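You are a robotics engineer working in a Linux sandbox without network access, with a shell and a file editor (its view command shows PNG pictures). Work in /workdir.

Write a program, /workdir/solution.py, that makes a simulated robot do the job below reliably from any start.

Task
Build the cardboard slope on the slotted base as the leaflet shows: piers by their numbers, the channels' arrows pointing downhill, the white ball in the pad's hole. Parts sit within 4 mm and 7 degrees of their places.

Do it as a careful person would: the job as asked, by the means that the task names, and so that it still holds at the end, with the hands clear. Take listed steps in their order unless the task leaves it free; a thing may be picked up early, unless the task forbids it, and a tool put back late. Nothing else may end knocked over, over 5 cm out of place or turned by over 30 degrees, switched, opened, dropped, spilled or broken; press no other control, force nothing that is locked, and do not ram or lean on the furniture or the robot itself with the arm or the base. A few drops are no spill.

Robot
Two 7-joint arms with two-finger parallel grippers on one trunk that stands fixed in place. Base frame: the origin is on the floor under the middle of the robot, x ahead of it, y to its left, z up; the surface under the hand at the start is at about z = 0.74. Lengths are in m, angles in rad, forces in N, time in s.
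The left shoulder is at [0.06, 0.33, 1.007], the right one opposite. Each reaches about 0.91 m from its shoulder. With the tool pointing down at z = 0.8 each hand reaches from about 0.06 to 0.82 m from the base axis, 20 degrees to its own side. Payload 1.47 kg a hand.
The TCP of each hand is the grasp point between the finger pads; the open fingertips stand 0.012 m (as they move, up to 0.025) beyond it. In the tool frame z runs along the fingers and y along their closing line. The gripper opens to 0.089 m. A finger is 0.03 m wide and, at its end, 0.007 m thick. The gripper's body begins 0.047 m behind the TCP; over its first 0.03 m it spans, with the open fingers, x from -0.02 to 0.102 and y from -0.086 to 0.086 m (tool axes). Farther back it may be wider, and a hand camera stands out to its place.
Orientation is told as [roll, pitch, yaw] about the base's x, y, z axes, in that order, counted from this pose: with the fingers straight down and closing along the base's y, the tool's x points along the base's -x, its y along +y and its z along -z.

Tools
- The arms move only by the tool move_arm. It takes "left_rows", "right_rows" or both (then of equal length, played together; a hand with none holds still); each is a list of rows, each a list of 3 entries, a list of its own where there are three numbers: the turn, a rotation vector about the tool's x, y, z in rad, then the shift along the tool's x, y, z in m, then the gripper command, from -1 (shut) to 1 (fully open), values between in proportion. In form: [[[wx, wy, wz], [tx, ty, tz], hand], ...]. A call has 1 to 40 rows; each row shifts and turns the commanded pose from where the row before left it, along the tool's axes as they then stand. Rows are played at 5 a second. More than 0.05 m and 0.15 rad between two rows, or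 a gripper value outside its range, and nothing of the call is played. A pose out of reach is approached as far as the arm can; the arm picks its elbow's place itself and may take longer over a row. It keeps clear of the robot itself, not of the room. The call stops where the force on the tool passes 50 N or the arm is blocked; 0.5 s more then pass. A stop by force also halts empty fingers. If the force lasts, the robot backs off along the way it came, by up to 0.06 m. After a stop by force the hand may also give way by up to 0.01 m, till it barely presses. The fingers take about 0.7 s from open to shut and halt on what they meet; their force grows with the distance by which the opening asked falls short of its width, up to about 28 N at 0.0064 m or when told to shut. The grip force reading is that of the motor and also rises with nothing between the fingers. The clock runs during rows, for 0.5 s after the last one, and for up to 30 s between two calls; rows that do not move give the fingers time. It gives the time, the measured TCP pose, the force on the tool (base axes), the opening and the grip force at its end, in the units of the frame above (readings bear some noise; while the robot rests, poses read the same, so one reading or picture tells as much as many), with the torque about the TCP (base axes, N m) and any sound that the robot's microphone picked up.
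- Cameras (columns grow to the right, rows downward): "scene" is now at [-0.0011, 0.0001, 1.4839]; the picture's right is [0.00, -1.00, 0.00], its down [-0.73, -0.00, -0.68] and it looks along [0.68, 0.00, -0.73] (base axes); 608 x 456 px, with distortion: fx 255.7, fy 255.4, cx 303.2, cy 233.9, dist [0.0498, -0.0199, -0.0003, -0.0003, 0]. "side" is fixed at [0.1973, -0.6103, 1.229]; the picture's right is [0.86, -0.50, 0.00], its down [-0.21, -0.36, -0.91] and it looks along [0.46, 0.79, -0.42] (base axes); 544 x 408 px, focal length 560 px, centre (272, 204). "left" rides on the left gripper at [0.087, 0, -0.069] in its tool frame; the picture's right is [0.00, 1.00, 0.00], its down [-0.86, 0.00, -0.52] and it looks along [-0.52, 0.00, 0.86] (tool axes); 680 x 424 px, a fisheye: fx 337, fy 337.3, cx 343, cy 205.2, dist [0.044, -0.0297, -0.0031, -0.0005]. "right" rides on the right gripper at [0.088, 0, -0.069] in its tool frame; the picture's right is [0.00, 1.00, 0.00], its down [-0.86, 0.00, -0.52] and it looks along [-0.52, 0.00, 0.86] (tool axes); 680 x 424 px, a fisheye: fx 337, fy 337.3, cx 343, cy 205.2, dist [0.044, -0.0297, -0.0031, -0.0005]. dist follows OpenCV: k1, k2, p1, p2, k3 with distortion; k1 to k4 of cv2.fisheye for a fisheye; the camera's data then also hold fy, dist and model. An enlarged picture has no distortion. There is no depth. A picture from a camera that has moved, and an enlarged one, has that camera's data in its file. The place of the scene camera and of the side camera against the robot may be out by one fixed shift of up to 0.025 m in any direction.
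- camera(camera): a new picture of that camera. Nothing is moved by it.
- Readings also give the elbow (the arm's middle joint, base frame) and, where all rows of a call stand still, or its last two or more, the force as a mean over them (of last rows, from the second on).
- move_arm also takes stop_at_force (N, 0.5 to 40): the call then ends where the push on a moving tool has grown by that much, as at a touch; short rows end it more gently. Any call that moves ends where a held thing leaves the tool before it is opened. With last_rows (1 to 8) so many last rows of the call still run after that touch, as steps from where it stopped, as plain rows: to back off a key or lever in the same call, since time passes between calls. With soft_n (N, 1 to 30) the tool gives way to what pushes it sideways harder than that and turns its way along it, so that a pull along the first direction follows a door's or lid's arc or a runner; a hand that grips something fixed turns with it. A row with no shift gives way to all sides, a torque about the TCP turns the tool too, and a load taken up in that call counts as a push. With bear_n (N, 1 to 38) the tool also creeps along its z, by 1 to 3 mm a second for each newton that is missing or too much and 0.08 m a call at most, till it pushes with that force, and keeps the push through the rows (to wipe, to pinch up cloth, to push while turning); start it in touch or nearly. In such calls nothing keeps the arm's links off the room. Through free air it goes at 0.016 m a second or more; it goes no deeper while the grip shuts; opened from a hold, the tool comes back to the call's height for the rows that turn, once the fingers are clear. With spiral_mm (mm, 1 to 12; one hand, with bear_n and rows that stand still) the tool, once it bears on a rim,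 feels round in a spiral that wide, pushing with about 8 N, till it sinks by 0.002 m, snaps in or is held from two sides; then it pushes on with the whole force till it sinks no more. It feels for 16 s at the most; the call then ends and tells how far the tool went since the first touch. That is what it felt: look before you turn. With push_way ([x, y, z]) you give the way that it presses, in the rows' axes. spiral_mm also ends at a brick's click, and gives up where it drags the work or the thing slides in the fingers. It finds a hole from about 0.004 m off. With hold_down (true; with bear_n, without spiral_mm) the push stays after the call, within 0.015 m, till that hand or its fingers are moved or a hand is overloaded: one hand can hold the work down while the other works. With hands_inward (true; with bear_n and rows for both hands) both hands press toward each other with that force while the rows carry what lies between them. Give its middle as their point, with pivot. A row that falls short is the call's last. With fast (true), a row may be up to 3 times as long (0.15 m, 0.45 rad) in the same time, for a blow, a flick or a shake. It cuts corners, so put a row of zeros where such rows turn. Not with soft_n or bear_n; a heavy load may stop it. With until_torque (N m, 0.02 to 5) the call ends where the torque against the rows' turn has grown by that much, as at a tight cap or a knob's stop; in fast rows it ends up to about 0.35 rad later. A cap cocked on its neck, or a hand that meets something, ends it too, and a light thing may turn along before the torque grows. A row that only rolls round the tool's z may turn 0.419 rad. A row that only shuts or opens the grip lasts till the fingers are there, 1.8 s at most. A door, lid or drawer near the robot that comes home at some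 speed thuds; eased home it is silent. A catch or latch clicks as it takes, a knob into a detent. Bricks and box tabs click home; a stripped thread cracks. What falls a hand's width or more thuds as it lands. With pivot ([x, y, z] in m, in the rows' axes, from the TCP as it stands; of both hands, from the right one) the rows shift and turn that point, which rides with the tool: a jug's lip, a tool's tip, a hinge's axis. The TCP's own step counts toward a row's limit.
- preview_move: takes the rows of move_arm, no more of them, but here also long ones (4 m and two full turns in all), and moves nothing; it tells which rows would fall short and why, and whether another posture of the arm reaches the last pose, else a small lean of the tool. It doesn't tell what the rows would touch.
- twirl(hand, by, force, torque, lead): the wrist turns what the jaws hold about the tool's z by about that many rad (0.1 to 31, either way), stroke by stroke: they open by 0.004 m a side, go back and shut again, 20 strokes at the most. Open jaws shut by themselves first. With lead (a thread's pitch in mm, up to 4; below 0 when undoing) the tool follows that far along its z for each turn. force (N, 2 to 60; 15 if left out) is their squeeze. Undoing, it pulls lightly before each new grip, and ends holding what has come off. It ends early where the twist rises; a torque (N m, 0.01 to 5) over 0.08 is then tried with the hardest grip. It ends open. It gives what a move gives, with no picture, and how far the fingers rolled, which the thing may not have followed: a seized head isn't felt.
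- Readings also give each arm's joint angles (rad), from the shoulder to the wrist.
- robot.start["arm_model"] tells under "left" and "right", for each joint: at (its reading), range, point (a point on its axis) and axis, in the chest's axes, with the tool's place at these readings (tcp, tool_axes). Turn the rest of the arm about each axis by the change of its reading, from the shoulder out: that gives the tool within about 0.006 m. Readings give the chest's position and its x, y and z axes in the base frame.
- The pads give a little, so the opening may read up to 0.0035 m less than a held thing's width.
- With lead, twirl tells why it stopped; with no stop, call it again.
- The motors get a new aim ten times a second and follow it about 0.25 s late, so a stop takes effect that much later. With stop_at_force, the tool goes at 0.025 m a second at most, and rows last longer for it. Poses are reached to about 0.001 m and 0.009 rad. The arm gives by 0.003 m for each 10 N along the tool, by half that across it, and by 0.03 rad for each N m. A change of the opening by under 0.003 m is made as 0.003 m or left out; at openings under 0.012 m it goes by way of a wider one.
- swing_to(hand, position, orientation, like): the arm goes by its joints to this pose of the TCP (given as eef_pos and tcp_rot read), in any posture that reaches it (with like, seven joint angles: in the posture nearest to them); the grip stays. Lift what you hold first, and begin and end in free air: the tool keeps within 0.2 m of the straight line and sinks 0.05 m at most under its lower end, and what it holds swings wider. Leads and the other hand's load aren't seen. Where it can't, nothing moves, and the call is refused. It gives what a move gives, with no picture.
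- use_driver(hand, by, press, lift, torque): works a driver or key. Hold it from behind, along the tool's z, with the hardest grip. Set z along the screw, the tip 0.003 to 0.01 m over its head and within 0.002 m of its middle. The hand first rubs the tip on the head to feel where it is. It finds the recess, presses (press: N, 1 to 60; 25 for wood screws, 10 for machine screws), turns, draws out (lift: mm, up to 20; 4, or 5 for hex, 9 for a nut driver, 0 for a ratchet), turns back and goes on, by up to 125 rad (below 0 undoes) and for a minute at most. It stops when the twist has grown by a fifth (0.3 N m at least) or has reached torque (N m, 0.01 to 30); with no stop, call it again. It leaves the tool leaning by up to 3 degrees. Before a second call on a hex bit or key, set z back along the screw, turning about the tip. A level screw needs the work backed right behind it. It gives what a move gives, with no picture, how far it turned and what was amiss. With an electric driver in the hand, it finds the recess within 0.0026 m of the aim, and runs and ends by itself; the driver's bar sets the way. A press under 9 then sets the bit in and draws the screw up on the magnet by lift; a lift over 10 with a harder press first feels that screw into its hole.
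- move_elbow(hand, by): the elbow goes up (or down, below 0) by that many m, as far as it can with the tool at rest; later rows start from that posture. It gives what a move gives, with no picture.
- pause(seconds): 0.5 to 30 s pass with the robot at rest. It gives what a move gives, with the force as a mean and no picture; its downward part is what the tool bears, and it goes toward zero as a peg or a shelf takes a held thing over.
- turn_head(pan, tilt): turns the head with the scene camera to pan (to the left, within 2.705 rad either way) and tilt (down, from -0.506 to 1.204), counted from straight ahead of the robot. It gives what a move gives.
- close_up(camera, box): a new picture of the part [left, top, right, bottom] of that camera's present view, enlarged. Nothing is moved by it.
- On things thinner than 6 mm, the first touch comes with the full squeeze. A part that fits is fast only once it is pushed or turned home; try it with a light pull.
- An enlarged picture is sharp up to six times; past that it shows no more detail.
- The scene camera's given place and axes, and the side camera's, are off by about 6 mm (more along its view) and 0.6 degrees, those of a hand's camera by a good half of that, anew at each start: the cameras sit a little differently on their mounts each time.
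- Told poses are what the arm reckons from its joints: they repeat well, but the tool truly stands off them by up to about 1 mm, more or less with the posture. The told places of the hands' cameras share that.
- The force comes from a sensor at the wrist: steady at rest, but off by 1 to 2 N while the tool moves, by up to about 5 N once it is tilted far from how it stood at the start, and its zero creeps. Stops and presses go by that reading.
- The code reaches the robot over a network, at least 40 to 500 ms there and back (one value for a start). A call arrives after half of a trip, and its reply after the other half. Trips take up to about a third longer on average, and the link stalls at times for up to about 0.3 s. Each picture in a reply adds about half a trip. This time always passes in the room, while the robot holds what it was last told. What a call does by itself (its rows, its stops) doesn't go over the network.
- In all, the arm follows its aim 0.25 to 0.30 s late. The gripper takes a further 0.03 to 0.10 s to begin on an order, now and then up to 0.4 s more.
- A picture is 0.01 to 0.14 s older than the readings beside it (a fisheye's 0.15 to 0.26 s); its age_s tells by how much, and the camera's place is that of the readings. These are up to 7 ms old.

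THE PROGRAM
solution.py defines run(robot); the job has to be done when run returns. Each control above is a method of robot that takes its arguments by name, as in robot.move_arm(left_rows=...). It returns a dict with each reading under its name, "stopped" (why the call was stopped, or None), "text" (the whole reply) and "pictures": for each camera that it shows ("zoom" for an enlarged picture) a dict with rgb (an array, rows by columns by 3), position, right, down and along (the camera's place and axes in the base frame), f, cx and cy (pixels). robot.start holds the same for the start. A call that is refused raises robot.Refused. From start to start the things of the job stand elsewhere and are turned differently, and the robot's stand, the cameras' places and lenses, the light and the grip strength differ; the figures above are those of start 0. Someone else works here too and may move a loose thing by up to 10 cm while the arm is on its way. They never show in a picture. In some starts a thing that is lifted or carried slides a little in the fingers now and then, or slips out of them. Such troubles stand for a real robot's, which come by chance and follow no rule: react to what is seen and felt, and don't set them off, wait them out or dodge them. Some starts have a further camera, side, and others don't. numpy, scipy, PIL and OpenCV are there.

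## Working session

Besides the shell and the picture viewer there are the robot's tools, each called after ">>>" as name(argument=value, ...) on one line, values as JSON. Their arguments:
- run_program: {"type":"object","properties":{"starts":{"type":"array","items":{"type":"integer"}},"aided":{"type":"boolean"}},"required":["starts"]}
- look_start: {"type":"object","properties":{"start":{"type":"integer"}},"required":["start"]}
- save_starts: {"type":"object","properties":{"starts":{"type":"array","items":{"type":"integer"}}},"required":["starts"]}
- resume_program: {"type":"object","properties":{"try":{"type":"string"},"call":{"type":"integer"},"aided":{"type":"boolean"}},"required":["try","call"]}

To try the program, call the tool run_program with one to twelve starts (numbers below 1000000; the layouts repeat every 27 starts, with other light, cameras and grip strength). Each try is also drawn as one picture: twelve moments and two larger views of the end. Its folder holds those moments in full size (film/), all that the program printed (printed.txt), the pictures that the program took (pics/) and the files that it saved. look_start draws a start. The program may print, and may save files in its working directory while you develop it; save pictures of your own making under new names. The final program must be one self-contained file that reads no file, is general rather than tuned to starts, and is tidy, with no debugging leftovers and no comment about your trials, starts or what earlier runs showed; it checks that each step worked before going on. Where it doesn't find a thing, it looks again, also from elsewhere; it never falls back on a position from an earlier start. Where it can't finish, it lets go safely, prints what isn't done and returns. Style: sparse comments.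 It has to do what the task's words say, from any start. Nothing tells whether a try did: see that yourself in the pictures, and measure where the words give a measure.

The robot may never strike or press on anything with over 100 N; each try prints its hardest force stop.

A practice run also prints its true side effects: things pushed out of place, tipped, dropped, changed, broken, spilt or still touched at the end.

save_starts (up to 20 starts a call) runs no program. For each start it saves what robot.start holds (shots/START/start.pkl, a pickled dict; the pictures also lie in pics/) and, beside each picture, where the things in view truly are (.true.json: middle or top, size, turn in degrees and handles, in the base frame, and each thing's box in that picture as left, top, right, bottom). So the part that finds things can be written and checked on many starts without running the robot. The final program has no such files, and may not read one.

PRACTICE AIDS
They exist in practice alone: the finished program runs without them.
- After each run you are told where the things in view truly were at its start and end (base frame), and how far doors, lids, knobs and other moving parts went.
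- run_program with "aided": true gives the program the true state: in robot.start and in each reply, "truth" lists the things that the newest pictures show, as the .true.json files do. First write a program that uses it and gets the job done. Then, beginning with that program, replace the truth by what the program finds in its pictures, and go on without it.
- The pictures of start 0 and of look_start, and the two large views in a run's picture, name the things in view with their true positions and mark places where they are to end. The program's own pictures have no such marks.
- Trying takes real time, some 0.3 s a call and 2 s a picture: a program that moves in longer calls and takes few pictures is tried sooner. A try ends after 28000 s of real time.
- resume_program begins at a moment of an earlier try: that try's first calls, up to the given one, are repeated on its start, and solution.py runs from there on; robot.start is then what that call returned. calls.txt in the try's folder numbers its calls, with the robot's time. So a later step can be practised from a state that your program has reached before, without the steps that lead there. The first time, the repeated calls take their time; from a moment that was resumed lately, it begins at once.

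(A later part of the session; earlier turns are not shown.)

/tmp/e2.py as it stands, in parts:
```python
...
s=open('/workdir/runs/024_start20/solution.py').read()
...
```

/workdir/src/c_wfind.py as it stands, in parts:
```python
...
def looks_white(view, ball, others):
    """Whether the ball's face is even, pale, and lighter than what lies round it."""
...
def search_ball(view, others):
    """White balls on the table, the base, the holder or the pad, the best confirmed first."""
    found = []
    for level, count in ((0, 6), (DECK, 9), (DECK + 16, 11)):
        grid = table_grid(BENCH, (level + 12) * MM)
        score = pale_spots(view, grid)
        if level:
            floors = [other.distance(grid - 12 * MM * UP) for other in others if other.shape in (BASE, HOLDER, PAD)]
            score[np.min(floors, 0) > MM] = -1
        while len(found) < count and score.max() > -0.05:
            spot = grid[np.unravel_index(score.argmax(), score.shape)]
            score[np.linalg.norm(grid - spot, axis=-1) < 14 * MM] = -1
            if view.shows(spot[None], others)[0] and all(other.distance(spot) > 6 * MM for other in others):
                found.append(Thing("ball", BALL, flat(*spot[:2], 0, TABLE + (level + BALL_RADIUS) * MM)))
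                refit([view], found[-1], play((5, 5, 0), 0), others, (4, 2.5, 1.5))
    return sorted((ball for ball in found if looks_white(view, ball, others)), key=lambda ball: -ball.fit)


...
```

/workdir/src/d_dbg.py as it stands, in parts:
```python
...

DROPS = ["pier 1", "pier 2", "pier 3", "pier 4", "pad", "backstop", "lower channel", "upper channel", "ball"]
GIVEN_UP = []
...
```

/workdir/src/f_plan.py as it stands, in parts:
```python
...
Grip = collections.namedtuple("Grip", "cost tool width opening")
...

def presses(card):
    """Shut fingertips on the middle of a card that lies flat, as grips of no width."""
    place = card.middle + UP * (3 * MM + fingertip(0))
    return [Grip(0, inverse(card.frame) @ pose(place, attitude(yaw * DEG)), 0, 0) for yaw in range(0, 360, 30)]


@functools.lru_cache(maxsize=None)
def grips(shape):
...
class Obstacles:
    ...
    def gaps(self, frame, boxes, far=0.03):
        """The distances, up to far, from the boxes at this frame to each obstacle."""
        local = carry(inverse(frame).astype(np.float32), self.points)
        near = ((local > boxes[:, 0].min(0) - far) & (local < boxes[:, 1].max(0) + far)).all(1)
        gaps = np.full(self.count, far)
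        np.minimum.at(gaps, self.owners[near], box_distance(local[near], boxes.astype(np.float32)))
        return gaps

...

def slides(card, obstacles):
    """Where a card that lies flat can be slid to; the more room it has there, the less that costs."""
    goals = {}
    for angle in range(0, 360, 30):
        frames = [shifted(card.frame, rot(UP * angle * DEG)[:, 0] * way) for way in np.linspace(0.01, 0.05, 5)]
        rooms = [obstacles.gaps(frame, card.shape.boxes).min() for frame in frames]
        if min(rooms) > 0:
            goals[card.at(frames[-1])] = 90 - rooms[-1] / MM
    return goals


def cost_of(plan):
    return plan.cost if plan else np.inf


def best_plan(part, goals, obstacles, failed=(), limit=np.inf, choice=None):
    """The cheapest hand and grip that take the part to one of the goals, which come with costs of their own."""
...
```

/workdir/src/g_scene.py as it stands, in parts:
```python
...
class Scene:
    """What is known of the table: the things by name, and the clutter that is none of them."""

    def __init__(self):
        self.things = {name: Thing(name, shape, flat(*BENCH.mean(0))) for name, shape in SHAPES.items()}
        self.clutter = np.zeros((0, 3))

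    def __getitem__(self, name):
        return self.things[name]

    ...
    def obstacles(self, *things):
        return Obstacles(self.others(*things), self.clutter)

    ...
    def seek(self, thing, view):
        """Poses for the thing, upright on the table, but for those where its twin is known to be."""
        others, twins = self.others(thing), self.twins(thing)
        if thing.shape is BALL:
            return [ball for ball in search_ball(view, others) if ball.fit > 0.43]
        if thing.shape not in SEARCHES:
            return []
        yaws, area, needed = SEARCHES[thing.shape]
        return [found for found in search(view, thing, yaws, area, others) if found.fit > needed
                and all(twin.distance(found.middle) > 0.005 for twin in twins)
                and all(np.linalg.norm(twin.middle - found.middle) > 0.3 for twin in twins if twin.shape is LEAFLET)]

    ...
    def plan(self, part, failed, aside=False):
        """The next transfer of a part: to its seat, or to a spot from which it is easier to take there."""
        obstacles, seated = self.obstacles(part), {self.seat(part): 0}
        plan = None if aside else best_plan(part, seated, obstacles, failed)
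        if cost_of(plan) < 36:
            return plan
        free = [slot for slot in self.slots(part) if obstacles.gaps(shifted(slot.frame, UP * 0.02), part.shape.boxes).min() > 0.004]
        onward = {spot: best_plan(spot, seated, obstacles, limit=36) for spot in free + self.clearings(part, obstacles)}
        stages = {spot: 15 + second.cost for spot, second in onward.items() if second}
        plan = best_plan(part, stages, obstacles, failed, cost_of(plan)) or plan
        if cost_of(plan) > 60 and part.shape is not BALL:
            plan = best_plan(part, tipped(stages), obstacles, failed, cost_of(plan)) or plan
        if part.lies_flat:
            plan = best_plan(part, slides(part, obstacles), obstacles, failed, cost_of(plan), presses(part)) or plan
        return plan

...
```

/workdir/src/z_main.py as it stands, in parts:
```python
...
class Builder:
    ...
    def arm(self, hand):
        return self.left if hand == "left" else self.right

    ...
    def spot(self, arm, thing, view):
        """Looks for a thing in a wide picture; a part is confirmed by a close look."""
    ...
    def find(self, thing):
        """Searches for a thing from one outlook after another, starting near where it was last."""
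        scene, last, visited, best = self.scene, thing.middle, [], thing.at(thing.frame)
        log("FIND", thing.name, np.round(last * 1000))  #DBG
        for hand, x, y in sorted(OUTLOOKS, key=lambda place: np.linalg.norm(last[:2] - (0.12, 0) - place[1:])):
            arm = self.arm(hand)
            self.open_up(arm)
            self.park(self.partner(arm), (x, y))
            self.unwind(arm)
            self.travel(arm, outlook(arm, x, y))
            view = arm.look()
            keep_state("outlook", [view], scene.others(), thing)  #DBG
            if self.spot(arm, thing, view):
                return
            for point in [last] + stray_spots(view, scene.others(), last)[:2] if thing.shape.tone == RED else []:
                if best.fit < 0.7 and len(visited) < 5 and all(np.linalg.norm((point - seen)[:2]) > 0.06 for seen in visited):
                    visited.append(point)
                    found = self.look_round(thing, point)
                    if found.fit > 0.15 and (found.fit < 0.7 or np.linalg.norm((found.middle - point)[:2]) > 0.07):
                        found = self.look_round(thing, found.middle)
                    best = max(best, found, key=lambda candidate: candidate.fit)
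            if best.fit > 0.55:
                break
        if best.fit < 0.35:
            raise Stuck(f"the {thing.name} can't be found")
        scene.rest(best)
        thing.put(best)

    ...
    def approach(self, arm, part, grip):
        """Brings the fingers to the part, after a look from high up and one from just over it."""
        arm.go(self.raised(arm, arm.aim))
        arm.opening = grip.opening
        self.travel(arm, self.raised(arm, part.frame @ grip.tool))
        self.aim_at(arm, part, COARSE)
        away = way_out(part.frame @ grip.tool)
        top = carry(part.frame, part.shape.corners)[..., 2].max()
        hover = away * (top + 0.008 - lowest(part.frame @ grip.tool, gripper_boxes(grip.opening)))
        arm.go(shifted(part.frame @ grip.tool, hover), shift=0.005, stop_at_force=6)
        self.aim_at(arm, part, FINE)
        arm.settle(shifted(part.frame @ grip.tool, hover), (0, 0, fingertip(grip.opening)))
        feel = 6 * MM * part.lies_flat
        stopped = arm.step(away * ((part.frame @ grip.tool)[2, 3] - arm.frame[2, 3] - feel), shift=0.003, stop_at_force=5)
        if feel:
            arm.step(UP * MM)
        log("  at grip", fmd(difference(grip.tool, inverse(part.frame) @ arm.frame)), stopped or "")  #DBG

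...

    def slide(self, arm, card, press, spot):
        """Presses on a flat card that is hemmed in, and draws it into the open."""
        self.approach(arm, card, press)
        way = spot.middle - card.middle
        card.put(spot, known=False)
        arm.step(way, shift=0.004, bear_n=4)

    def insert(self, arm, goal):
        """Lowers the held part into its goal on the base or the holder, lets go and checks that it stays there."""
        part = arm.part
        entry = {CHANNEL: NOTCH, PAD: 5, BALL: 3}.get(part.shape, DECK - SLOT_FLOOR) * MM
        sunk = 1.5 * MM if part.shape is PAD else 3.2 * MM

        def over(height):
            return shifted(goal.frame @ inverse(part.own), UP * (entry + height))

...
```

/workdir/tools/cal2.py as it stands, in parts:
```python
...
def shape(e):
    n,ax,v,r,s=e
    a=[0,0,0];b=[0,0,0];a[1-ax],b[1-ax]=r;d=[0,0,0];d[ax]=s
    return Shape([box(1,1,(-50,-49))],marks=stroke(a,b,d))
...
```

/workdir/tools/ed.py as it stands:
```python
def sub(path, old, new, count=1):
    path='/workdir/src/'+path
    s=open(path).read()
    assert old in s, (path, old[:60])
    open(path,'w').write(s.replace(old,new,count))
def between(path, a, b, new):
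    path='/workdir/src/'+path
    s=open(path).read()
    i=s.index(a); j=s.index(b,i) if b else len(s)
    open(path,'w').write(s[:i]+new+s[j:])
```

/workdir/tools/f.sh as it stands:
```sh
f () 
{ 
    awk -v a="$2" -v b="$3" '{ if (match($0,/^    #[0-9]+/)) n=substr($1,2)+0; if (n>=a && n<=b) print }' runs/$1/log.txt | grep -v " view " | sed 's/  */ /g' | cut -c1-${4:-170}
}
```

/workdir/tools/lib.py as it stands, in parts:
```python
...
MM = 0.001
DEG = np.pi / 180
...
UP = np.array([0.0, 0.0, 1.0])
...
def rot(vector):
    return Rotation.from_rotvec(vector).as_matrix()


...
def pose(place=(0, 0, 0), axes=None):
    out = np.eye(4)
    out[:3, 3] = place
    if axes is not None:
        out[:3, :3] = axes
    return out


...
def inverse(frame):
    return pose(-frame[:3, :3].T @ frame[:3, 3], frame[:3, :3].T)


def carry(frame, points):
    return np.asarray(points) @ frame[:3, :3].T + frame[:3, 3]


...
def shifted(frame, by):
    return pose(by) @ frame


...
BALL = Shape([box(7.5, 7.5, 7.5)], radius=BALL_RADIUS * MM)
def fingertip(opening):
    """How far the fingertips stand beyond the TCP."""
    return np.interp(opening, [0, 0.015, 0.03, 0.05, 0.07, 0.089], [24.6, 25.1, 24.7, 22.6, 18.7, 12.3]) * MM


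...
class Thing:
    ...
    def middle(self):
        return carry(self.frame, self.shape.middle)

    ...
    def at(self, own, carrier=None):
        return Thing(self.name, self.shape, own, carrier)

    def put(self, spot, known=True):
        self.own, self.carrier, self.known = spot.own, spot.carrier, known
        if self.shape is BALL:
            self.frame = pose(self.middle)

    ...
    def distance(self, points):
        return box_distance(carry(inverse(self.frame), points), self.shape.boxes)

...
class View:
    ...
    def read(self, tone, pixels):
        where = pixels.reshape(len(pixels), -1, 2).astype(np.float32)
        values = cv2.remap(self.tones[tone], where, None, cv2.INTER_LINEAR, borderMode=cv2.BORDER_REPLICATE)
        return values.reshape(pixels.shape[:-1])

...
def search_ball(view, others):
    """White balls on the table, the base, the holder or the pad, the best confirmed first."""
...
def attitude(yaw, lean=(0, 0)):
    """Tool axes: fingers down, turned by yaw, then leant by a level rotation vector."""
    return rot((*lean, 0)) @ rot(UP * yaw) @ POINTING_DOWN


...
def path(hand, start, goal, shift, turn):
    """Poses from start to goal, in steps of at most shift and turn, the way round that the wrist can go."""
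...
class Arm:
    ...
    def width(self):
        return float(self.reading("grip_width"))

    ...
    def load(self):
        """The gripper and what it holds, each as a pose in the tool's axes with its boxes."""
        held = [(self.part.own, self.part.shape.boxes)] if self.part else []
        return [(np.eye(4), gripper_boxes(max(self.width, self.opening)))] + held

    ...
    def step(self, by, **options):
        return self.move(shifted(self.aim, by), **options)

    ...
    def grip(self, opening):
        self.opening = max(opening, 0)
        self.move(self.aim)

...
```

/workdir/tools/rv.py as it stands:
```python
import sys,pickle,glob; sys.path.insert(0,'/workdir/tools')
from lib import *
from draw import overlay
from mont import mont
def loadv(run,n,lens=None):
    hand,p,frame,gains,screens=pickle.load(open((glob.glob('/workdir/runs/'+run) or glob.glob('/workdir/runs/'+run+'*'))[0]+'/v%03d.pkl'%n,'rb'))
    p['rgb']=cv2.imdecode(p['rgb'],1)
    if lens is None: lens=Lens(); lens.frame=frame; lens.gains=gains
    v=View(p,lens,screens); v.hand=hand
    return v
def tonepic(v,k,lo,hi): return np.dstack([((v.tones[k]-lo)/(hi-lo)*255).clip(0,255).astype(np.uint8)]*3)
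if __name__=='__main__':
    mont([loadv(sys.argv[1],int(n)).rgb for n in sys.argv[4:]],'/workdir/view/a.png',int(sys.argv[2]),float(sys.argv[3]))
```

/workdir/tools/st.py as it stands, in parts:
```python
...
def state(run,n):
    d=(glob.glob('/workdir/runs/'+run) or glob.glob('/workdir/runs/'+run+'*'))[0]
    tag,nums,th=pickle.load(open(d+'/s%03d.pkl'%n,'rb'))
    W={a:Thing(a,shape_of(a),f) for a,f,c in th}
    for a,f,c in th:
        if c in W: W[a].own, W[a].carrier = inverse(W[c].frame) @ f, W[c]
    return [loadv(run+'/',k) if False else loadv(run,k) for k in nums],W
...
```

```bash
cd /workdir/tools; cat st.py; cat > tball.py <<'EOF'
from st import *
import time,glob,os
for d in sys.argv[1:]:
  for p in sorted(glob.glob('../runs/%s/s[0-9]*.pkl'%d)):
    tag,nums,things=pickle.load(open(p,'rb'))
    if tag!='confirm' or things[-1][0]!='ball' and 'ball' not in [t[0] for t in things]: continue
    dd=p.split('/')[-2]
    log=open('../runs/%s/log.txt'%dd).read().split('\n')
    k=[i for i,l in enumerate(log) if l.strip().endswith('view %d right'%nums[0]) or l.strip().endswith('view %d left'%nums[0])][0]
    if 'confirm ball' not in log[k+1] or not log[k-1].startswith('seek ball'): continue
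    vs,W=state(dd,nums[0])
    b=W.pop('ball')
    for t in W.values(): t.known=True
    t0=time.time()
    F=search_ball(vs[0],list(W.values()))
    print(dd,nums[0],log[k+1].split()[2],np.round(b.middle*1000),log[k+1].split('vs truth')[-1] if 'truth' in log[k+1] else '','|',*['%.2f %s'%(f.fit,np.round(f.middle*1000)) for f in F],'%.1fs'%(time.time()-t0))
EOF
python tball.py '035_*' '034_*' 2>&1 | cut -c1-200
```

```text
from rv import *
import lib; lib.log=lambda *a:None
def shape_of(n):
    return {'base':BASE,'holder':HOLDER,'pad':PAD,'ball':BALL}.get(n) or CARDS.get(n) or (LEAFLET if n.startswith('leaf') else CHANNEL)
def state(run,n):
    d=(glob.glob('/workdir/runs/'+run) or glob.glob('/workdir/runs/'+run+'*'))[0]
    tag,nums,th=pickle.load(open(d+'/s%03d.pkl'%n,'rb'))
    W={a:Thing(a,shape_of(a),f) for a,f,c in th}
    for a,f,c in th:
        if c in W: W[a].own, W[a].carrier = inverse(W[c].frame) @ f, W[c]
    return [loadv(run+'/',k) if False else loadv(run,k) for k in nums],W
def show(run,n,names=None,size=450):
    vs,W=state(run,n); T=[t for t in W.values() if names is None or t.name in names]
    m=fit(vs,T,{T[0]:play(0,0)},list(W.values()),(1.5,))
    return [overlay(v,m,size/v.size[0]) for v in vs]
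if __name__=='__main__':
    ims=[]
    for a in sys.argv[2:]:
        r,n=a.split(':'); ims+=show(r,int(n))
    mont(ims,'/workdir/view/a.png',int(sys.argv[1]),1.0)
035_start10 10 1.0 [ 773. -206.  750.]  [0.8 1.4 0.5] | 1.00 [ 773. -206.  750.] 0.00 [ 734. -224.  750.] 0.00 [ 760. -144.  750.] 0.00 [ 766. -172.  750.] 0.5s
035_start10 159 1.0 [ 771. -204.  750.]  [1.3 1.1 0.5] | 1.00 [ 771. -204.  750.] 0.00 [ 678. -252.  750.] 0.00 [ 764. -244.  750.] 0.00 [ 732. -164.  750.] 0.5s
035_start11 10 1.0 [ 811. -189.  750.]  [-1.1 -1.7  0.5] | 1.00 [ 811. -189.  750.] 0.04 [ 735. -233.  750.] 0.00 [ 768. -184.  750.] 0.00 [ 798. -158.  750.] 0.00 [ 844. -216.  750.] 0.00 [ 830. -180
035_start11 153 0.88 [ 603. -125.  750.]  [ 22.6  -2.8 -33.5] | 1.00 [ 590. -124.  768.] 0.92 [ 603. -125.  750.] 0.92 [ 579. -124.  784.] 0.38 [ 521. -156.  768.] 0.35 [ 520. -143.  768.] 0.00 [ 600.
035_start11 156 0.88 [ 602. -125.  750.]  [ 22.2  -3.  -33.5] | 1.00 [ 590. -124.  768.] 0.92 [ 602. -125.  750.] 0.92 [ 579. -124.  784.] 0.38 [ 520. -145.  768.] 0.35 [ 521. -157.  768.] 0.00 [ 632.
035_start11 160 0.84 [ 602. -124.  750.]  [ 22.3  -2.2 -33.5] | 0.92 [ 590. -124.  768.] 0.92 [ 579. -124.  784.] 0.88 [ 602. -124.  750.] 0.27 [ 521. -156.  768.] 0.27 [522. -81. 768.] 0.00 [ 630. -1
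035_start11 163 0.92 [ 602. -125.  750.]  [ 22.2  -3.  -33.5] | 1.00 [ 590. -124.  768.] 0.96 [ 579. -124.  784.] 0.92 [ 602. -125.  750.] 0.44 [ 521. -157.  768.] 0.30 [521. -82. 768.] 0.00 [ 656. -1
035_start11 167 0.88 [ 602. -125.  750.]  [ 22.2  -2.9 -33.5] | 1.00 [ 590. -124.  768.] 0.92 [ 602. -125.  750.] 0.92 [ 579. -124.  784.] 0.38 [ 521. -144.  768.] 0.00 [660. -94. 750.] 0.00 [ 630. -1
035_start11 170 0.92 [ 602. -124.  750.]  [ 22.4  -2.2 -33.5] | 1.00 [ 590. -124.  768.] 0.92 [ 602. -124.  750.] 0.88 [ 579. -124.  784.] 0.27 [523. -82. 768.] 0.00 [ 628. -166.  750.] 0.00 [660. -92
035_start11 173 0.88 [ 602. -124.  750.]  [ 22.2  -2.3 -33.5] | 0.88 [ 602. -124.  750.] 0.88 [ 590. -124.  768.] 0.88 [ 579. -124.  784.] 0.12 [523. -84. 768.] 0.00 [ 628. -168.  750.] 0.00 [ 658. -1
035_start11 176 0.84 [ 602. -125.  750.]  [ 22.4  -2.8 -33.5] | 1.00 [ 590. -124.  768.] 0.96 [ 579. -124.  784.] 0.88 [ 602. -125.  750.] 0.40 [ 521. -156.  768.] 0.15 [521. -82. 768.] 0.00 [ 628. -1
035_start11 180 0.88 [ 602. -125.  750.]  [ 22.2  -2.7 -33.5] | 1.00 [ 590. -124.  768.] 0.92 [ 602. -125.  750.] 0.92 [ 579. -124.  784.] 0.38 [ 521. -156.  768.] 0.20 [ 539. -200.  750.] 0.19 [522. 
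035_start11 183 0.96 [ 602. -125.  750.]  [ 22.4  -2.9 -33.5] | 1.00 [ 590. -124.  768.] 0.92 [ 602. -125.  750.] 0.92 [ 579. -124.  784.] 0.19 [522. -83. 768.] 0.10 [ 600. -104.  750.] 0.00 [ 632. -1
035_start12 10 1.0 [ 832. -297.  750.]  [ 1.1 -0.6  0.5] | 1.00 [ 832. -297.  750.] 0.00 [ 726. -234.  750.] 0.00 [ 756. -368.  750.] 0.00 [ 748. -348.  750.] 0.00 [ 740. -224.  750.] 0.6s
035_start12 133 1.0 [ 831. -294.  750.]  [ 2.  -0.1  0.5] | 1.00 [ 831. -294.  750.] 0.08 [ 818. -314.  750.] 0.00 [ 756. -344.  750.] 0.00 [ 738. -348.  750.] 0.00 [ 740. -258.  750.] 0.6s
035_start6 10 0.96 [ 574. -243.  750.]  [-1.8 -0.4  0.5] | 0.96 [ 574. -243.  750.] 0.00 [ 570. -270.  750.] 0.00 [ 578. -208.  750.] 0.00 [ 524. -274.  750.] 0.00 [ 542. -248.  750.] 0.00 [ 604. -210
035_start6 236 0.92 [ 568. -368.  750.]  [-2.3 -2.5  0.5] | 0.92 [ 568. -368.  750.] 0.20 [ 710. -492.  750.] 0.6s
035_start7 10 1.0 [ 644. -288.  750.]  [ 0.5 -0.8  0.5] | 1.00 [ 644. -288.  750.] 0.00 [ 616. -264.  750.] 0.00 [ 584. -308.  750.] 0.00 [ 616. -312.  750.] 0.00 [ 650. -358.  750.] 0.5s
035_start7 165 1.0 [ 569. -136.  784.]  [0.5 0.1 0.5] | 1.00 [ 569. -136.  784.] 0.61 [529. -83. 768.] 0.00 [ 618. -120.  750.] 0.00 [ 634. -158.  750.] 0.00 [ 540. -210.  750.] 0.00 [ 642. -130.  750
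035_start8 10 1.0 [ 717. -285.  750.]  [1.  0.1 0.5] | 1.00 [ 717. -285.  750.] 0.44 [ 780. -327.  750.] 0.36 [ 781. -343.  750.] 0.00 [ 760. -334.  750.] 0.5s
035_start8 160 1.0 [ 686. -224.  750.]  [1.1 1.3 0.5] | 1.00 [ 686. -224.  750.] 0.00 [ 602. -276.  750.] 0.00 [ 616. -214.  750.] 0.00 [ 706. -206.  750.] 0.00 [ 616. -182.  750.] 0.00 [ 678. -186.  
034_start0 10 1.0 [ 772. -196.  750.]  [-1.1  1.1  0.5] | 1.00 [ 772. -196.  750.] 0.20 [ 707. -267.  750.] 0.00 [ 680. -154.  750.] 0.00 [ 728. -238.  750.] 0.00 [ 680. -172.  750.] 0.00 [ 762. -166.
034_start0 146 1.0 [ 769. -196.  750.]  [-1.9  1.3  0.5] | 1.00 [ 769. -196.  750.] 0.15 [ 705. -268.  750.] 0.00 [ 760. -164.  750.] 0.00 [ 730. -242.  750.] 0.00 [ 678. -182.  750.] 0.00 [ 678. -152
034_start1 10 1.0 [ 775. -128.  750.]  [0.1 0.9 0.5] | 1.00 [ 775. -128.  750.] 0.00 [ 762. -168.  750.] 0.00 [ 738. -118.  750.] 0.00 [730. -64. 750.] 0.00 [ 678. -188.  750.] 0.00 [714. -92. 750.] 0
034_start1 185 1.0 [ 959. -113.  750.]  [1.1 0.8 0.5] | 1.00 [ 959. -113.  750.] 0.00 [798. -74. 750.] 0.00 [ 796. -112.  750.] 0.00 [ 798. -190.  750.] 0.00 [ 788. -146.  750.] 0.00 [ 848. -128.  750
034_start2 10 1.0 [ 740. -165.  750.]  [-0.   0.7  0.5] | 1.00 [ 740. -165.  750.] 0.00 [ 686. -122.  750.] 0.00 [ 684. -210.  750.] 0.00 [ 732. -222.  750.] 0.00 [ 682. -176.  750.] 0.00 [ 726. -124.
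034_start2 214 1.0 [ 779. -127.  750.]  [1.2 0.2 0.5] | 0.36 [ 786. -126.  750.] 0.00 [ 732. -166.  750.] 0.00 [ 682. -208.  750.] 0.00 [ 712. -184.  750.] 0.00 [ 732. -218.  750.] 0.6s
034_start3 10 0.24 [ 637. -420.  750.]  [-148.1 -209.6    0.5] | 0.15 [ 649. -496.  750.] 0.5s
034_start3 17 0.92 [ 787. -208.  750.]  [2.4 1.5 0.5] | 0.92 [ 787. -208.  750.] 0.00 [ 698. -306.  750.] 0.00 [ 808. -188.  750.] 0.00 [ 672. -196.  750.] 0.6s
034_start3 160 0.36 [ 747. -491.  750.]  [ 569.8 -497.2  740.5] | 0.6s
034_start3 161 0.45 [579. -82. 768.]  [416.9 -96.7 758.5] | 0.30 [ 522. -142.  768.] 0.23 [525. -79. 768.] 0.00 [ 646. -142.  750.] 0.00 [ 692. -116.  750.] 0.00 [ 628. -150.  750.] 0.00 [670. -38. 75
034_start3 162 0.4 [604.  45. 750.]  [454.   22.7 740.5] | 0.45 [604.  45. 750.] 0.19 [625.  87. 750.] 0.12 [528.  52. 768.] 0.08 [583.  70. 768.] 0.00 [636.  66. 750.] 0.00 [708.  76. 750.] 0.00 [666
034_start3 163 0.4 [522. 210. 768.]  [380.1 184.  758.5] | 0.36 [522. 210. 768.] 0.25 [575. 179. 768.] 0.05 [566. 269. 750.] 0.00 [626. 424. 750.] 0.00 [632. 392. 750.] 0.00 [580. 374. 750.] 0.00 [486
034_start3 165 0.22 [581.  69. 768.]  [443.3  40.4 758.5] | 0.19 [527.  53. 768.] 0.00 [614. 120. 750.] 0.00 [614. 134. 750.] 0.00 [618. 102. 750.] 0.00 [624. 184. 750.] 0.00 [632.  64. 750.] 0.00 [62
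034_start3 166 0.31 [524.  72. 768.]  [385.7  43.4 758.5] | 0.14 [528.  56. 768.] 0.10 [525. 210. 768.] 0.00 [614. 120. 750.] 0.00 [614. 134. 750.] 0.00 [618. 102. 750.] 0.00 [620. 256. 750.] 0.00 [61
034_start3 167 0.25 [530.  55. 768.]  [392.2  25.6 758.5] | 0.19 [528.  55. 768.] 0.00 [614. 120. 750.] 0.00 [614. 134. 750.] 0.00 [618. 102. 750.] 0.00 [618. 230. 750.] 0.00 [624. 184. 750.] 0.00 [61
034_start3 168 0.44 [ 704. -456.  750.]  [ 565.8 -485.4  740.5] | 0.36 [ 725. -399.  750.] 0.5s
034_start3 170 0.44 [ 632. -540.  750.]  [ 494.2 -568.9  740.5] | 0.40 [ 715. -375.  750.] 0.16 [ 710. -406.  750.] 0.12 [ 725. -410.  750.] 0.00 [ 740. -390.  750.] 0.6s
034_start3 171 0.46 [ 520. -150.  768.]  [ 382.4 -178.6  758.5] | 0.44 [524. -72. 768.] 0.12 [ 584. -137.  784.] 0.04 [577. -99. 784.] 0.00 [448. -96. 750.] 0.00 [482. -68. 750.] 0.00 [ 632. -150.  75
034_start3 172 0.58 [ 525. -131.  768.]  [ 387.3 -160.   758.5] | 0.36 [524. -74. 768.] 0.25 [525. -46. 768.] 0.12 [ 583. -135.  784.] 0.04 [577. -99. 784.] 0.00 [448. -96. 750.] 0.00 [482. -66. 750.]
034_start3 173 0.32 [ 713. -377.  750.]  [ 575.3 -406.4  740.5] | 0.32 [ 712. -379.  750.] 0.20 [ 643. -445.  750.] 0.6s
034_start3 174 0.16 [ 645. -449.  750.]  [ 506.5 -478.2  740.5] | 0.40 [ 715. -375.  750.] 0.12 [ 725. -410.  750.] 0.04 [ 741. -388.  750.] 0.5s
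034_start3 176 0.31 [ 702. -454.  750.]  [ 564.2 -483.5  740.5] | 0.42 [ 732. -384.  750.] 0.31 [ 718. -486.  750.] 0.5s
034_start3 177 0.24 [ 544. -174.  768.]  [ 406.2 -202.9  758.5] | 0.40 [524. -66. 768.] 0.15 [ 524. -170.  768.] 0.12 [571. -97. 784.] 0.00 [ 484. -102.  750.] 0.00 [ 478. -158.  750.] 0.00 [ 460. -19
034_start3 180 0.32 [ 716. -377.  750.]  [ 578.4 -406.1  740.5] | 0.40 [ 525. -120.  768.] 0.32 [ 717. -377.  750.] 0.16 [581. -99. 784.] 0.15 [ 524. -157.  768.] 0.12 [ 711. -411.  750.] 0.7s
034_start3 181 0.46 [ 526. -148.  768.]  [ 388.3 -177.2  758.5] | 0.43 [529. -49. 768.] 0.30 [ 635. -446.  750.] 0.20 [580. -94. 784.] 0.19 [526. -73. 768.] 0.08 [ 639. -401.  750.] 0.00 [ 642. -460. 
034_start3 182 0.24 [526. -74. 768.]  [ 387.8 -103.4  758.5] | 0.35 [526. -71. 768.] 0.28 [608. -86. 750.] 0.28 [ 526. -113.  768.] 0.16 [580. -94. 784.] 0.00 [486. -64. 750.] 0.00 [482. -24. 750.] 0.
034_start4 10 0.88 [ 832. -322.  750.]  [0.1 0.  0.5] | 0.88 [ 832. -322.  750.] 0.00 [ 732. -264.  750.] 0.00 [ 760. -288.  750.] 0.00 [ 820. -344.  750.] 0.00 [ 762. -314.  750.] 0.7s
034_start4 166 1.0 [ 828. -324.  750.]  [0.  0.1 0.5] | 1.00 [ 828. -324.  750.] 0.00 [ 820. -352.  750.] 0.00 [ 842. -334.  750.] 0.00 [ 762. -294.  750.] 0.00 [ 758. -330.  750.] 0.00 [ 712. -362.  
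034_start5 10 1.0 [ 810. -191.  750.]  [0.2 0.4 0.5] | 1.00 [ 810. -191.  750.] 0.00 [ 764. -124.  750.] 0.00 [ 740. -170.  750.] 0.00 [ 712. -176.  750.] 0.00 [ 802. -162.  750.] 0.00 [ 856. -184.  7
034_start5 191 1.0 [ 775. -174.  750.]  [-0.   0.3  0.5] | 1.00 [ 775. -174.  750.] 0.00 [ 798. -160.  750.] 0.00 [ 878. -184.  750.] 0.00 [ 762. -218.  750.] 0.00 [ 740. -166.  750.] 0.00 [ 714. -138
```

```bash
cd /workdir; source tools/f.sh; f 035_start10 404 515 190 | grep -v "^ #" ; grep "NOTE tilt" runs/035_start10/log.txt | tail
```

```text
 TEXT heard: thud
SETBACK upper channel the upper channel slipped from the fingers
FIND upper channel [584. 59. 884.]
NOTE tilt 61 2 559 39 776
NOTE tilt 45 2 559 -70 769
seek upper channel 0.7 [648.5 60.3 740. ] [ -0. -0. -78.5]
 confirm upper channel 0.75 [ 0.2 -0.9 0.2] [ 0. -0.2 0. ] vs truth [-0.4 -2. 0.6]
 review pad 0.96 [-0.9 0.3 0. ] [ 0.3 -0.2 -0.1] top 1.0 vs truth [-1.6 -2.2 0.5]
 review lower channel 0.97 [2.7 0.5 0.4] [ 1.5 -0.1 -0.1] top 2.8 vs truth [-0.4 -2.1 0.2]
 review pier 1 0.96 [-1. 0.3 0.3] [ 0. -0.1 -1.2] top 1.2 vs truth [ 0.2 -0.3 0.7]
 review pier 2 0.94 [1.3 0.2 0.6] [ 0. 0.5 -3.2] top 1.8 vs truth [-0.7 0. 1. ]
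 review pier 3 0.89 [ 0.4 -0. -0.2] [ 0. 1.7 -3. ] top 1.3 vs truth [-0.9 -0.4 0.8]
 review pier 4 0.95 [-1.7 -0. 0.1] [-0.3 -2.3 -0.1] top 2.6 vs truth [-0.9 -2.4 -0. ]
 review backstop 0.97 [-0.3 -0.3 -0.1] [-0. 0. -0.1] top 0.4 vs truth [-1.1 -1.9 0.3]
== upper channel left cost 2.2 grip [30. 0. 29.7] [180. 0. -0.] open 42 to base [558.7 144. 826.8] [ -0. 8.3 -90.2]
 confirm upper channel 0.98 [-0.1 -0.5 1.8] [0. 0.1 0.3] vs truth [-0.8 -2. 2.3]
 confirm upper channel 0.98 [-0.7 -0.4 -0. ] [ 0.2 -0.5 -0. ] vs truth [-1.4 -1.3 2.3]
 at grip [ 0.5 -0.6 0.4] [ 0.1 -0.1 -0.3] 
 inspect upper channel base 1.00 [0.1 0.1 0.8] [0. 0. 0.1] part 0.92 [-0.1 -0. -0.5] [ 0.6 -0.5 -0.5] dev [-5.7 0.1 25.1] [ 0.5 -0.4 -0.4] vs truth [-0.5 -1.4 2.3]
 inspect upper channel base 1.00 [ 0.9 -0.6 0.5] [0. 0. 0.1] part 0.88 [ 1.1 -0. 1.5] [-0.4 -0.6 0. ] dev [-3.5 1. 15. ] [-0.6 -0.5 0. ] vs truth [-0.2 -2. 2.7]
 ready [-1.8 0.1 12.3] [-0. -0.1 0.1]
 down [0.9 0.6 3.4] [ 0.3 -0.4 0. ]
 TEXT the left tool went since the first touch: [-0.0012, -0.0001, -0.001]
 SPIRAL [2.7 0.6 2.5] [ 0.9 -0.2 -1.4]
NOTE tilt 104 2 559 199 798
 inspect upper channel base 0.98 [ 1.4 -0.1 1.1] [0. 0. 0.2] part 0.97 [ 0.8 -0.3 0.2] [ 0.1 -1.4 0.3] dev [ 2.8 -0.1 2. ] [ 1.1 -1.6 -1.2] vs truth [-1. -2.9 3.5]
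NOTE tilt 104 4 559 197 798
NOTE tilt 88 3 558 88 790
 inspect upper channel base 0.97 [ 3.3 -0.2 -0. ] [0. 0. 0.] part 0.95 [ 4. -0.2 1.1] [ 0.7 -0.2 -0.9] dev [ 4. -0.3 1.1] [ 0.7 -0.2 -0.9] vs truth [-0.1 -0.7 1.3]
SETBACK upper channel the upper channel didn't stay in its place
FIND upper channel [558. 135. 836.]
 fallen upper channel 0.91 [557.9 136.9 826.5] [ 0.2 8.2 -91.1] vs truth [-0.1 -0.5 0.9] {'centre': [0.558, 0.136, 0.835], 'yaw': -91.0, 'tilt': 8, 'foot_top_z': [0.814, 0.857]}
 review pad 0.96 [-0.8 0.3 0.1] [ 0. -0.3 -0.3] top 1.0 vs truth [-1.5 -2.1 0.1]
 review lower channel 0.92 [2.6 0.5 0.5] [ 1.7 -0.2 -0.1] top 2.7 vs truth [-0.4 -2. -0.1]
 review pier 1 0.97 [ 2.4 -0.1 0.4] [ 0.2 3.3 -1.9] top 5.5 vs truth [-0.6 -1.2 0.4]
 review pier 2 0.99 [-1.2 -0.3 0.9] [ 0.1 -2.6 -4. ] top 3.3 vs truth [ 0. -0. 0.9]
 review pier 3 0.92 [-0.7 -0.1 -1.5] [ 0.1 0.4 -0.8] top 1.6 vs truth [-1. 0.8 -1.1]
 review pier 4 0.96 [-1.7 0. 0.1] [-0.3 -2.3 0. ] top 2.6 vs truth [-0.9 -2.4 -0.3]
 review backstop 0.96 [-0.3 -0.3 -0.1] [-0.1 -0.1 0. ] top 0.4 vs truth [-1. -1.9 -0.1]
== upper channel left cost 0.1 grip [ 0. 0. 29.7] [180. 0. 180.] open 42 to base [558.5 144. 826.4] [ 0. 8.3 -90.2]
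 confirm upper channel 0.94 [0.2 0.3 0.3] [ 0.1 -0.1 0. ] vs truth [ 0.1 -0.7 1.3]
 confirm upper channel 0.95 [ 0.7 -0. 0.2] [ 0.1 -0. 0. ] vs truth [ 0.1 -1.4 1.3]
 at grip [0. 0.2 0.3] [0.1 0.1 0. ] 
NOTE tilt 88 0 559 90 790
 inspect upper channel base 1.00 [4.6 0.5 0.1] [0. 0. 0.1] part 0.99 [-0.4 -0.5 0.7] [ 0.2 0.1 -0.3] dev [-8.9 -0.1 25.7] [ 0.1 -0.3 -0.1] vs truth [-0.2 -1.8 1.6]
 inspect upper channel base 1.00 [ 2.7 -0. 0.4] [ 0. 0. -0.] part 0.98 [-0.2 0.4 0.1] [-0. -0.1 0. ] dev [-0.4 0.5 13.3] [-0. -0.3 -0.1] vs truth [ 0. -1.5 2.5]
 ready [-1.9 -0.1 13.2] [ 0. -0.3 0. ]
 down [-0.4 0.3 1.5] [ 0. -0.2 0. ]
 inspect upper channel base 0.98 [1. 0.1 0.3] [0. 0. 0.] part 0.95 [ 1.8 -0. 1.3] [0.8 0. 0. ] dev [ 1.8 -0.1 1.3] [0.8 0. 0. ] vs truth [-0.6 -1.3 1.1]
== ball right cost 6.1 grip [-2.5 2.1 20.2] [180. -22. -40.] open 33 to base [ 557.9 -120.3 781.2] [ 14.6 16.7 -48. ]
 confirm ball 1.0 [-1.9 0.7 0. ] [0. 0. 0.] vs truth [-1.1 2.1 0.5]
 confirm ball 1.0 [ 0.8 -0.4 0. ] [0. 0. 0.] vs truth [-0.3 1.7 0.5]
 at grip [-0.9 0.5 0.1] [0.2 0.1 0. ] 
NOTE test drop ball 1 17
SETBACK ball the ball slipped from the fingers
FIND ball [ 770. -206. 821.]
seek ball 1.0 [ 768.7 -205.1 749.5] [0. 0. 0.]
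 confirm ball 1.0 [2.6 1.2 0. ] [0. 0. 0.] vs truth [1.3 1.1 0.5]
== ball right cost 6.1 grip [-2.5 2.1 20.2] [180. 22. 140.] open 33 to base [ 557.9 -120.3 781.2] [ 14.6 16.7 -48. ]
 confirm ball 1.0 [0.5 0.2 0. ] [0. 0. 0.] vs truth [1.9 1.3 0.5]
 confirm ball 1.0 [-1.3 -0.6 0. ] [0. 0. 0.] vs truth [0.5 0.7 0.5]
 at grip [-0.6 0.8 0.3] [-0. -0.4 -0. ] 
 inspect ball base 1.00 [ 1.2 1. -0.3] [ 0. 0. -0.3] part 1.00 [-0.1 -0.5 -0.7] [-0. -0. 0.] dev [-4.7 2.5 16.3] [ 0. -0. 0.] vs truth [-0.1 0.1 0.7]
 inspect ball base 1.00 [1.2 1. 0.3] [ 0. 0. -0.3] part 1.00 [ 1. -0.2 1. ] [-0. -0. -0.] dev [0.2 0.3 3.4] [ 0. -0. 0.] vs truth [ 0.4 -0.9 0.4]
 ready [-1.8 1.6 6.2] [ 0. -0. 0.]
 down [0.3 0.7 0. ] [ 0. -0. 0.]
 inspect ball base 0.98 [ 1.2 0.5 -1.1] [ 0. 0. -0.1] part 1.00 [0.1 0.7 0.9] [ 0. 0. -0.] dev [-0.7 0.7 0.6] [-0. -0. 0.] vs truth [ 0.1 0.2 -0.3]
NOTE tilt 60 2 560 -155 776
NOTE tilt 60 0 559 -155 776
NOTE tilt 45 4 559 -71 769
NOTE tilt 45 0 559 -70 769
NOTE tilt 61 2 559 39 776
NOTE tilt 45 2 559 -70 769
NOTE tilt 104 2 559 199 798
NOTE tilt 104 4 559 197 798
NOTE tilt 88 3 558 88 790
NOTE tilt 88 0 559 90 790
```

```bash
cd /workdir; cat tools/ed.py; cat > /tmp/e1.py <<'EOF'
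import sys; sys.path.insert(0,'/workdir/tools')
from ed import *
between('f_plan.py','def presses(card):','@functools.lru_cache(maxsize=None)','''def presses(part):
    """Shut fingertips on the middle of a part, as grips of no width."""
    points = carry(part.frame, part.shape.points)
    top = points[np.linalg.norm((points - part.middle)[:, :2], axis=1) < 0.016, 2].max()
    place = (*part.middle[:2], top + fingertip(0))
    return [Grip(0, inverse(part.frame) @ pose(place, attitude(yaw * DEG)), 0, 0) for yaw in range(0, 360, 30)]


''')
between('f_plan.py','def slides(card, obstacles):','def cost_of(plan):','''def slides(part, obstacles):
    """Where a part can be slid to; that costs the less, the more room it has there, and least for a flat card."""
    goals = {}
    for angle in range(0, 360, 30):
        frames = [shifted(part.frame, rot(UP * angle * DEG)[:, 0] * way) for way in np.linspace(0.01, 0.05, 5)]
        rooms = [obstacles.gaps(frame, part.shape.boxes).min() for frame in frames]
        if min(rooms) > -2 * MM * (not part.lies_flat):
            goals[part.at(frames[-1])] = (90 if part.lies_flat else 140) - rooms[-1] / MM
    return goals


''')
sub('g_scene.py','''        if part.lies_flat:
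            plan = best_plan(part, slides''','''        if cost_of(plan) > 60 and part.shape is not BALL:
            plan = best_plan(part, slides''')
sub('g_scene.py','''            return [ball for ball in search_ball(view, others) if ball.fit > 0.43]
''','''            balls = [ball for ball in search_ball(view, others) if ball.fit > 0.43]
            return sorted(balls, key=lambda ball: 0.15 * sum(ball.distance(place) < 0.005 for place in self.misses) - ball.fit)
''')
sub('g_scene.py','''        self.clutter = np.zeros((0, 3))
''','''        self.clutter, self.misses = np.zeros((0, 3)), []
''')
sub('g_scene.py','''the things by name, and the clutter that is none of them."""''','''the things by name, the clutter that is none of them, and where things were missed."""''')
sub('z_main.py','''        log("FIND", thing.name, np.round(last * 1000))  #DBG
''','''        scene.misses.append(last)
        log("FIND", thing.name, np.round(last * 1000))  #DBG
''')
sub('z_main.py','feel = 6 * MM * part.lies_flat','feel = 6 * MM * (part.lies_flat or not grip.width)')
between('z_main.py','    def slide(self, arm, card, press, spot):','    def insert(','''    def slide(self, arm, part, press, spot):
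        """Presses on a part that is hemmed in, and draws it into the open."""
        self.approach(arm, part, press)
        way = spot.middle - part.middle
        part.put(spot, known=False)
        arm.step(way, shift=0.004, bear_n=4)

''')
sub('c_wfind.py','''    return sorted((ball for ball in found if looks_white(view, ball, others)), key=lambda ball: -ball.fit)''','''    return [ball for ball in found if looks_white(view, ball, others)]''')
sub('c_wfind.py','''the holder or the pad, the best confirmed first."""''','''the holder or the pad."""''')
EOF
python /tmp/e1.py; grep -n "def plan" -A 22 src/g_scene.py; cat tools/resume.py
```

```text
def sub(path, old, new, count=1):
    path='/workdir/src/'+path
    s=open(path).read()
    assert old in s, (path, old[:60])
    open(path,'w').write(s.replace(old,new,count))
def between(path, a, b, new):
    path='/workdir/src/'+path
    s=open(path).read()
    i=s.index(a); j=s.index(b,i) if b else len(s)
    open(path,'w').write(s[:i]+new+s[j:])
87:    def plan(self, part, failed, aside=False):
88-        """The next transfer of a part: to its seat, or to a spot from which it is easier to take there."""
89-        obstacles, seated = self.obstacles(part), {self.seat(part): 0}
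90-        plan = None if aside else best_plan(part, seated, obstacles, failed)
91-        if cost_of(plan) < 36:
92-            return plan
93-        free = [slot for slot in self.slots(part) if obstacles.gaps(shifted(slot.frame, UP * 0.02), part.shape.boxes).min() > 0.004]
94-        onward = {spot: best_plan(spot, seated, obstacles, limit=36) for spot in free + self.clearings(part, obstacles)}
95-        stages = {spot: 15 + second.cost for spot, second in onward.items() if second}
96-        plan = best_plan(part, stages, obstacles, failed, cost_of(plan)) or plan
97-        if cost_of(plan) > 60 and part.shape is not BALL:
98-            plan = best_plan(part, tipped(stages), obstacles, failed, cost_of(plan)) or plan
99-        if cost_of(plan) > 60 and part.shape is not BALL:
100-            plan = best_plan(part, slides(part, obstacles), obstacles, failed, cost_of(plan), presses(part)) or plan
101-        return plan
102-
103-    def next_plan(self, failed):
104-        """The next transfer in the leaflet's present step. A pier that is hard to take waits for the other piers."""
105-        plans = []
106-        for wanted in [part for part in self.missing() if part.name in PIERS] or self.missing()[:1]:
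107-            part = self.topmost(wanted)
108-            plans.append(self.plan(part, failed[part], aside=part is not wanted))
109-            if cost_of(plans[-1]) < 100:
# python resume.py 025_s16:61 ... : builds solution.py with these states embedded (only the lost part is done), prints the calls to resume at
from tp import *
import base64,re,build
D=pickle.load(open('../view/fs.pkl','rb')); states=[]
for k in sys.argv[1:]:
    whole=k.endswith('+'); k=k.rstrip('+')
    s,name,fr,th=D[k]; run,n=k.replace('_s','_start').split(':'); n=int(n); d='../runs/'+run
    L=open(d+'/log.txt').read().splitlines(); lenses={};bases={};pos={}
    for l in L:
        m=re.match(r'calibrated (\w+) [\d.]+ \[([^\]]*)\] \[([^\]]*)\]',l)
        if m: bases[m.group(1)]=pose(np.array(m.group(2).split(),float)*MM,Rotation.from_euler('xyz',np.array(m.group(3).split(),float)*DEG).as_matrix())
        m=re.match(r'    #(\d+) \d+s ([lr]) \[([^\]]*)\]',l)
        if m: pos[m.group(2)]=np.array(m.group(3).split(),float)[:2]*MM
        m=re.match(r'    #(\d+) view (\d+) (\w+)',l)
        if m:
            lenses[m.group(3)]=pickle.load(open(d+'/v%03d.pkl'%int(m.group(2)),'rb'))[2:4]
            if int(m.group(2))==n: call=int(m.group(1))-1; break
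    seated=[a for a,f,c in th if c=='base']
    states.append((k,th,(name,fr),lenses,bases,layout(s%27).clutter.astype(np.float32),[] if whole else [o for o in ORDER if o!=name and o not in seated],tuple(pos['l'])+tuple(pos['r'])))
    print(run,call,name)
src=build.source().replace('RESUME = None','RESUME = %r'%base64.b64encode(pickle.dumps(states,protocol=4)))
open('../solution.py','w').write(src)
```

```bash
cd /workdir; python - <<'EOF'
import sys; sys.path.insert(0,'/workdir/tools')
from ed import *
sub('g_scene.py','''        if cost_of(plan) > 60 and part.shape is not BALL:
            plan = best_plan(part, slides''','''            plan = best_plan(part, slides''')
sub('d_dbg.py','DROPS = ["pier 1", "pier 2", "pier 3", "pier 4", "pad", "backstop", "lower channel", "upper channel", "ball"]','DROPS = []\nALL_DROPS = ["pier 1", "pier 2", "pier 3", "pier 4", "pad", "backstop", "lower channel", "upper channel", "ball"]')
EOF
python tools/build.py; cd tools; cat fs.py tp.py
```

```text
# cache the scenes of all fallen states (found pose included) for planner tests
from tf import *
import os,re
if __name__=='__main__':
  out=pickle.load(open('../view/fs.pkl','rb')) if os.path.exists('../view/fs.pkl') else {}
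  for d in sorted(sum([glob.glob('../runs/%s_*'%r) for r in sys.argv[1:]],[])):
    v=None
    for l in open(d+'/log.txt'):
        m=re.match(r'    #(\d+) view (\d+)',l)
        if m: v=int(m.group(2))
        m=re.match(r'  fallen (.*?) ([\d.]+) \[([^\]]*)\] \[([^\]]*)\]',l)
        if m and float(m.group(2))>0.35:
            fr=pose(np.array(m.group(3).split(),float)*MM,Rotation.from_euler('xyz',np.array(m.group(4).split(),float)*DEG).as_matrix())
            try: tag,nums,th=pickle.load(open(d+'/s%03d.pkl'%(v-2),'rb'))
            except Exception as e: print(e); continue
            out['%s:%d'%(d.split('/')[-1].replace('start','s'),v-2)]=(int(d.split('start')[-1]),m.group(1),fr,th)
  pickle.dump(out,open('../view/fs.pkl','wb')); print(len(out))
# planner on cached fallen states
from t6 import *
import lib; lib.log=lambda *a:None
def scene_of(rec):
    s,name,fr,th=rec
    S=Scene()
    for a,f,c in th: S[a].put(S[a].at(f))
    for a,f,c in th:
        if c in S.things: S[a].put(S[a].at(inverse(S[c].frame)@f,S[c]))
    S[name].put(S[name].at(fr)); S.rest(S[name])
    cl=layout(s%27).clutter if s%27 in range(27) else np.zeros((0,3)); S.clutter=cl
    return S,S[name]
def tilt(f): return np.arccos(np.clip(f[2,2],-1,1))/DEG
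def desc(part,p):
    if not p: return 'NONE'
    y,l=yaw_and_lean((part.frame@p.grip.tool)[:3,:3]); y2,l2=yaw_and_lean((p.goal.frame@p.grip.tool)[:3,:3])
    return '%s%.0f w%.0f l%.0f/%.0f%s t%.0f'%(p.hand[0].upper(),p.cost,p.grip.width*1000,np.linalg.norm(l)/DEG,np.linalg.norm(l2)/DEG,{'base':'','holder':'>H','table':'>T'}[getattr(p.goal.carrier,'name','table')],tilt(p.goal.frame))
if __name__=='__main__':
    D=pickle.load(open('../view/fs.pkl','rb'))
    lim=float(sys.argv[1]); keys=sys.argv[2:] or list(D)
    for k in keys:
        S,part=scene_of(D[k]); t0=time.time(); p=S.plan(part,[])
        if not p or p.cost>lim: print(k,part.name,'t%.0f z%.0f'%(tilt(part.frame),part.middle[2]*1000),desc(part,p),'%.1fs'%(time.time()-t0),flush=True)
```

```bash
cd /workdir/tools; python fs.py 033 034 035; timeout 560 python tp.py 80 2>&1 | tail -50
```

```text
227
022_s2:41 pier 2 t179 z806 L126 w0 l0/0>T t179 1.8s
035_s6:19 pier 1 t90 z753 L115 w0 l0/0>T t90 0.8s
035_s6:22 pier 1 t90 z753 L115 w0 l0/0>T t90 0.8s
035_s6:108 lower channel t35 z754 R134 w0 l0/0>T t35 0.8s
035_s6:118 lower channel t37 z755 R134 w0 l0/0>T t37 0.8s
035_s6:128 lower channel t36 z754 R134 w0 l0/0>T t36 0.8s
035_s6:138 lower channel t36 z755 R134 w0 l0/0>T t36 0.8s
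035_s6:148 lower channel t36 z755 R133 w0 l0/0>T t36 0.8s
035_s6:158 lower channel t36 z755 R133 w0 l0/0>T t36 0.8s
035_s7:105 backstop t90 z743 L206 w52 l30/60 t0 2.4s
```

```bash
cd /workdir/tools; python resume.py 035_s6:22 035_s6:108+; grep -c . ../solution.py
```

```text
035_start6 57 pier 1
035_start6 350 lower channel
1580
```

>>> resume_program(try="035_start6", call=57, aided=true)

```text
start 6: the program ran to its end; ended at 479 s after 186 calls; force stops 2, the hardest at 50 N; side effects: none; picture: runs/036_start6/film.png
truly, at the start (base frame, m): card pier middle [0.71, 0.206, 0.798], turned -79.0 degrees; card pier middle [0.687, 0.324, 0.79], turned -79.0 degrees; card pier middle [0.717, 0.167, 0.776], turned -79.0 degrees; card pier middle [0.695, 0.285, 0.769], turned -79.0 degrees; card backstop middle [0.702, 0.246, 0.776], turned -79.0 degrees; card channel middle [0.671, -0.061, 0.749], turned 93.0 degrees; card channel middle [0.728, -0.142, 0.749], turned -92.0 degrees; target pad middle [0.639, -0.254, 0.748], turned 70.0 degrees; white ball middle [0.576, -0.243, 0.749], turned -68.0 degrees; pier holder middle [0.702, 0.246, 0.749], turned -79.0 degrees; metal spacer middle [0.576, -0.398, 0.76], turned -90.0 degrees; orange ball middle [0.532, -0.422, 0.755], turned 90.0 degrees; ball rest middle [0.724, -0.265, 0.745], turned -90.0 degrees; metal spacer middle [0.624, -0.398, 0.76], turned -90.0 degrees; metal spacer middle [0.576, -0.446, 0.76], turned -90.0 degrees; orange ball middle [0.532, -0.47, 0.755], turned 90.0 degrees
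truly, at the end (base frame, m): card pier middle [0.559, 0.2, 0.798], turned -90.0 degrees; card pier middle [0.687, 0.324, 0.79], turned -79.0 degrees; card pier middle [0.717, 0.167, 0.776], turned -79.0 degrees; card pier middle [0.695, 0.285, 0.769], turned -79.0 degrees; card backstop middle [0.702, 0.246, 0.776], turned -79.0 degrees; card channel middle [0.671, -0.061, 0.749], turned 93.0 degrees; card channel middle [0.728, -0.142, 0.749], turned -92.0 degrees; target pad middle [0.639, -0.254, 0.748], turned 70.0 degrees; white ball middle [0.576, -0.243, 0.749], turned -68.0 degrees; metal spacer middle [0.576, -0.398, 0.76], turned -90.0 degrees; metal spacer middle [0.624, -0.398, 0.76], turned -90.0 degrees; orange ball middle [0.532, -0.422, 0.755], turned 90.0 degrees; metal spacer middle [0.576, -0.446, 0.76], turned -90.0 degrees; metal spacer middle [0.624, -0.446, 0.76], turned -90.0 degrees; orange ball middle [0.532, -0.47, 0.755], turned 90.0 degrees; metal spacer middle [0.576, -0.494, 0.76], turned -90.0 degrees
The slope is built.
```

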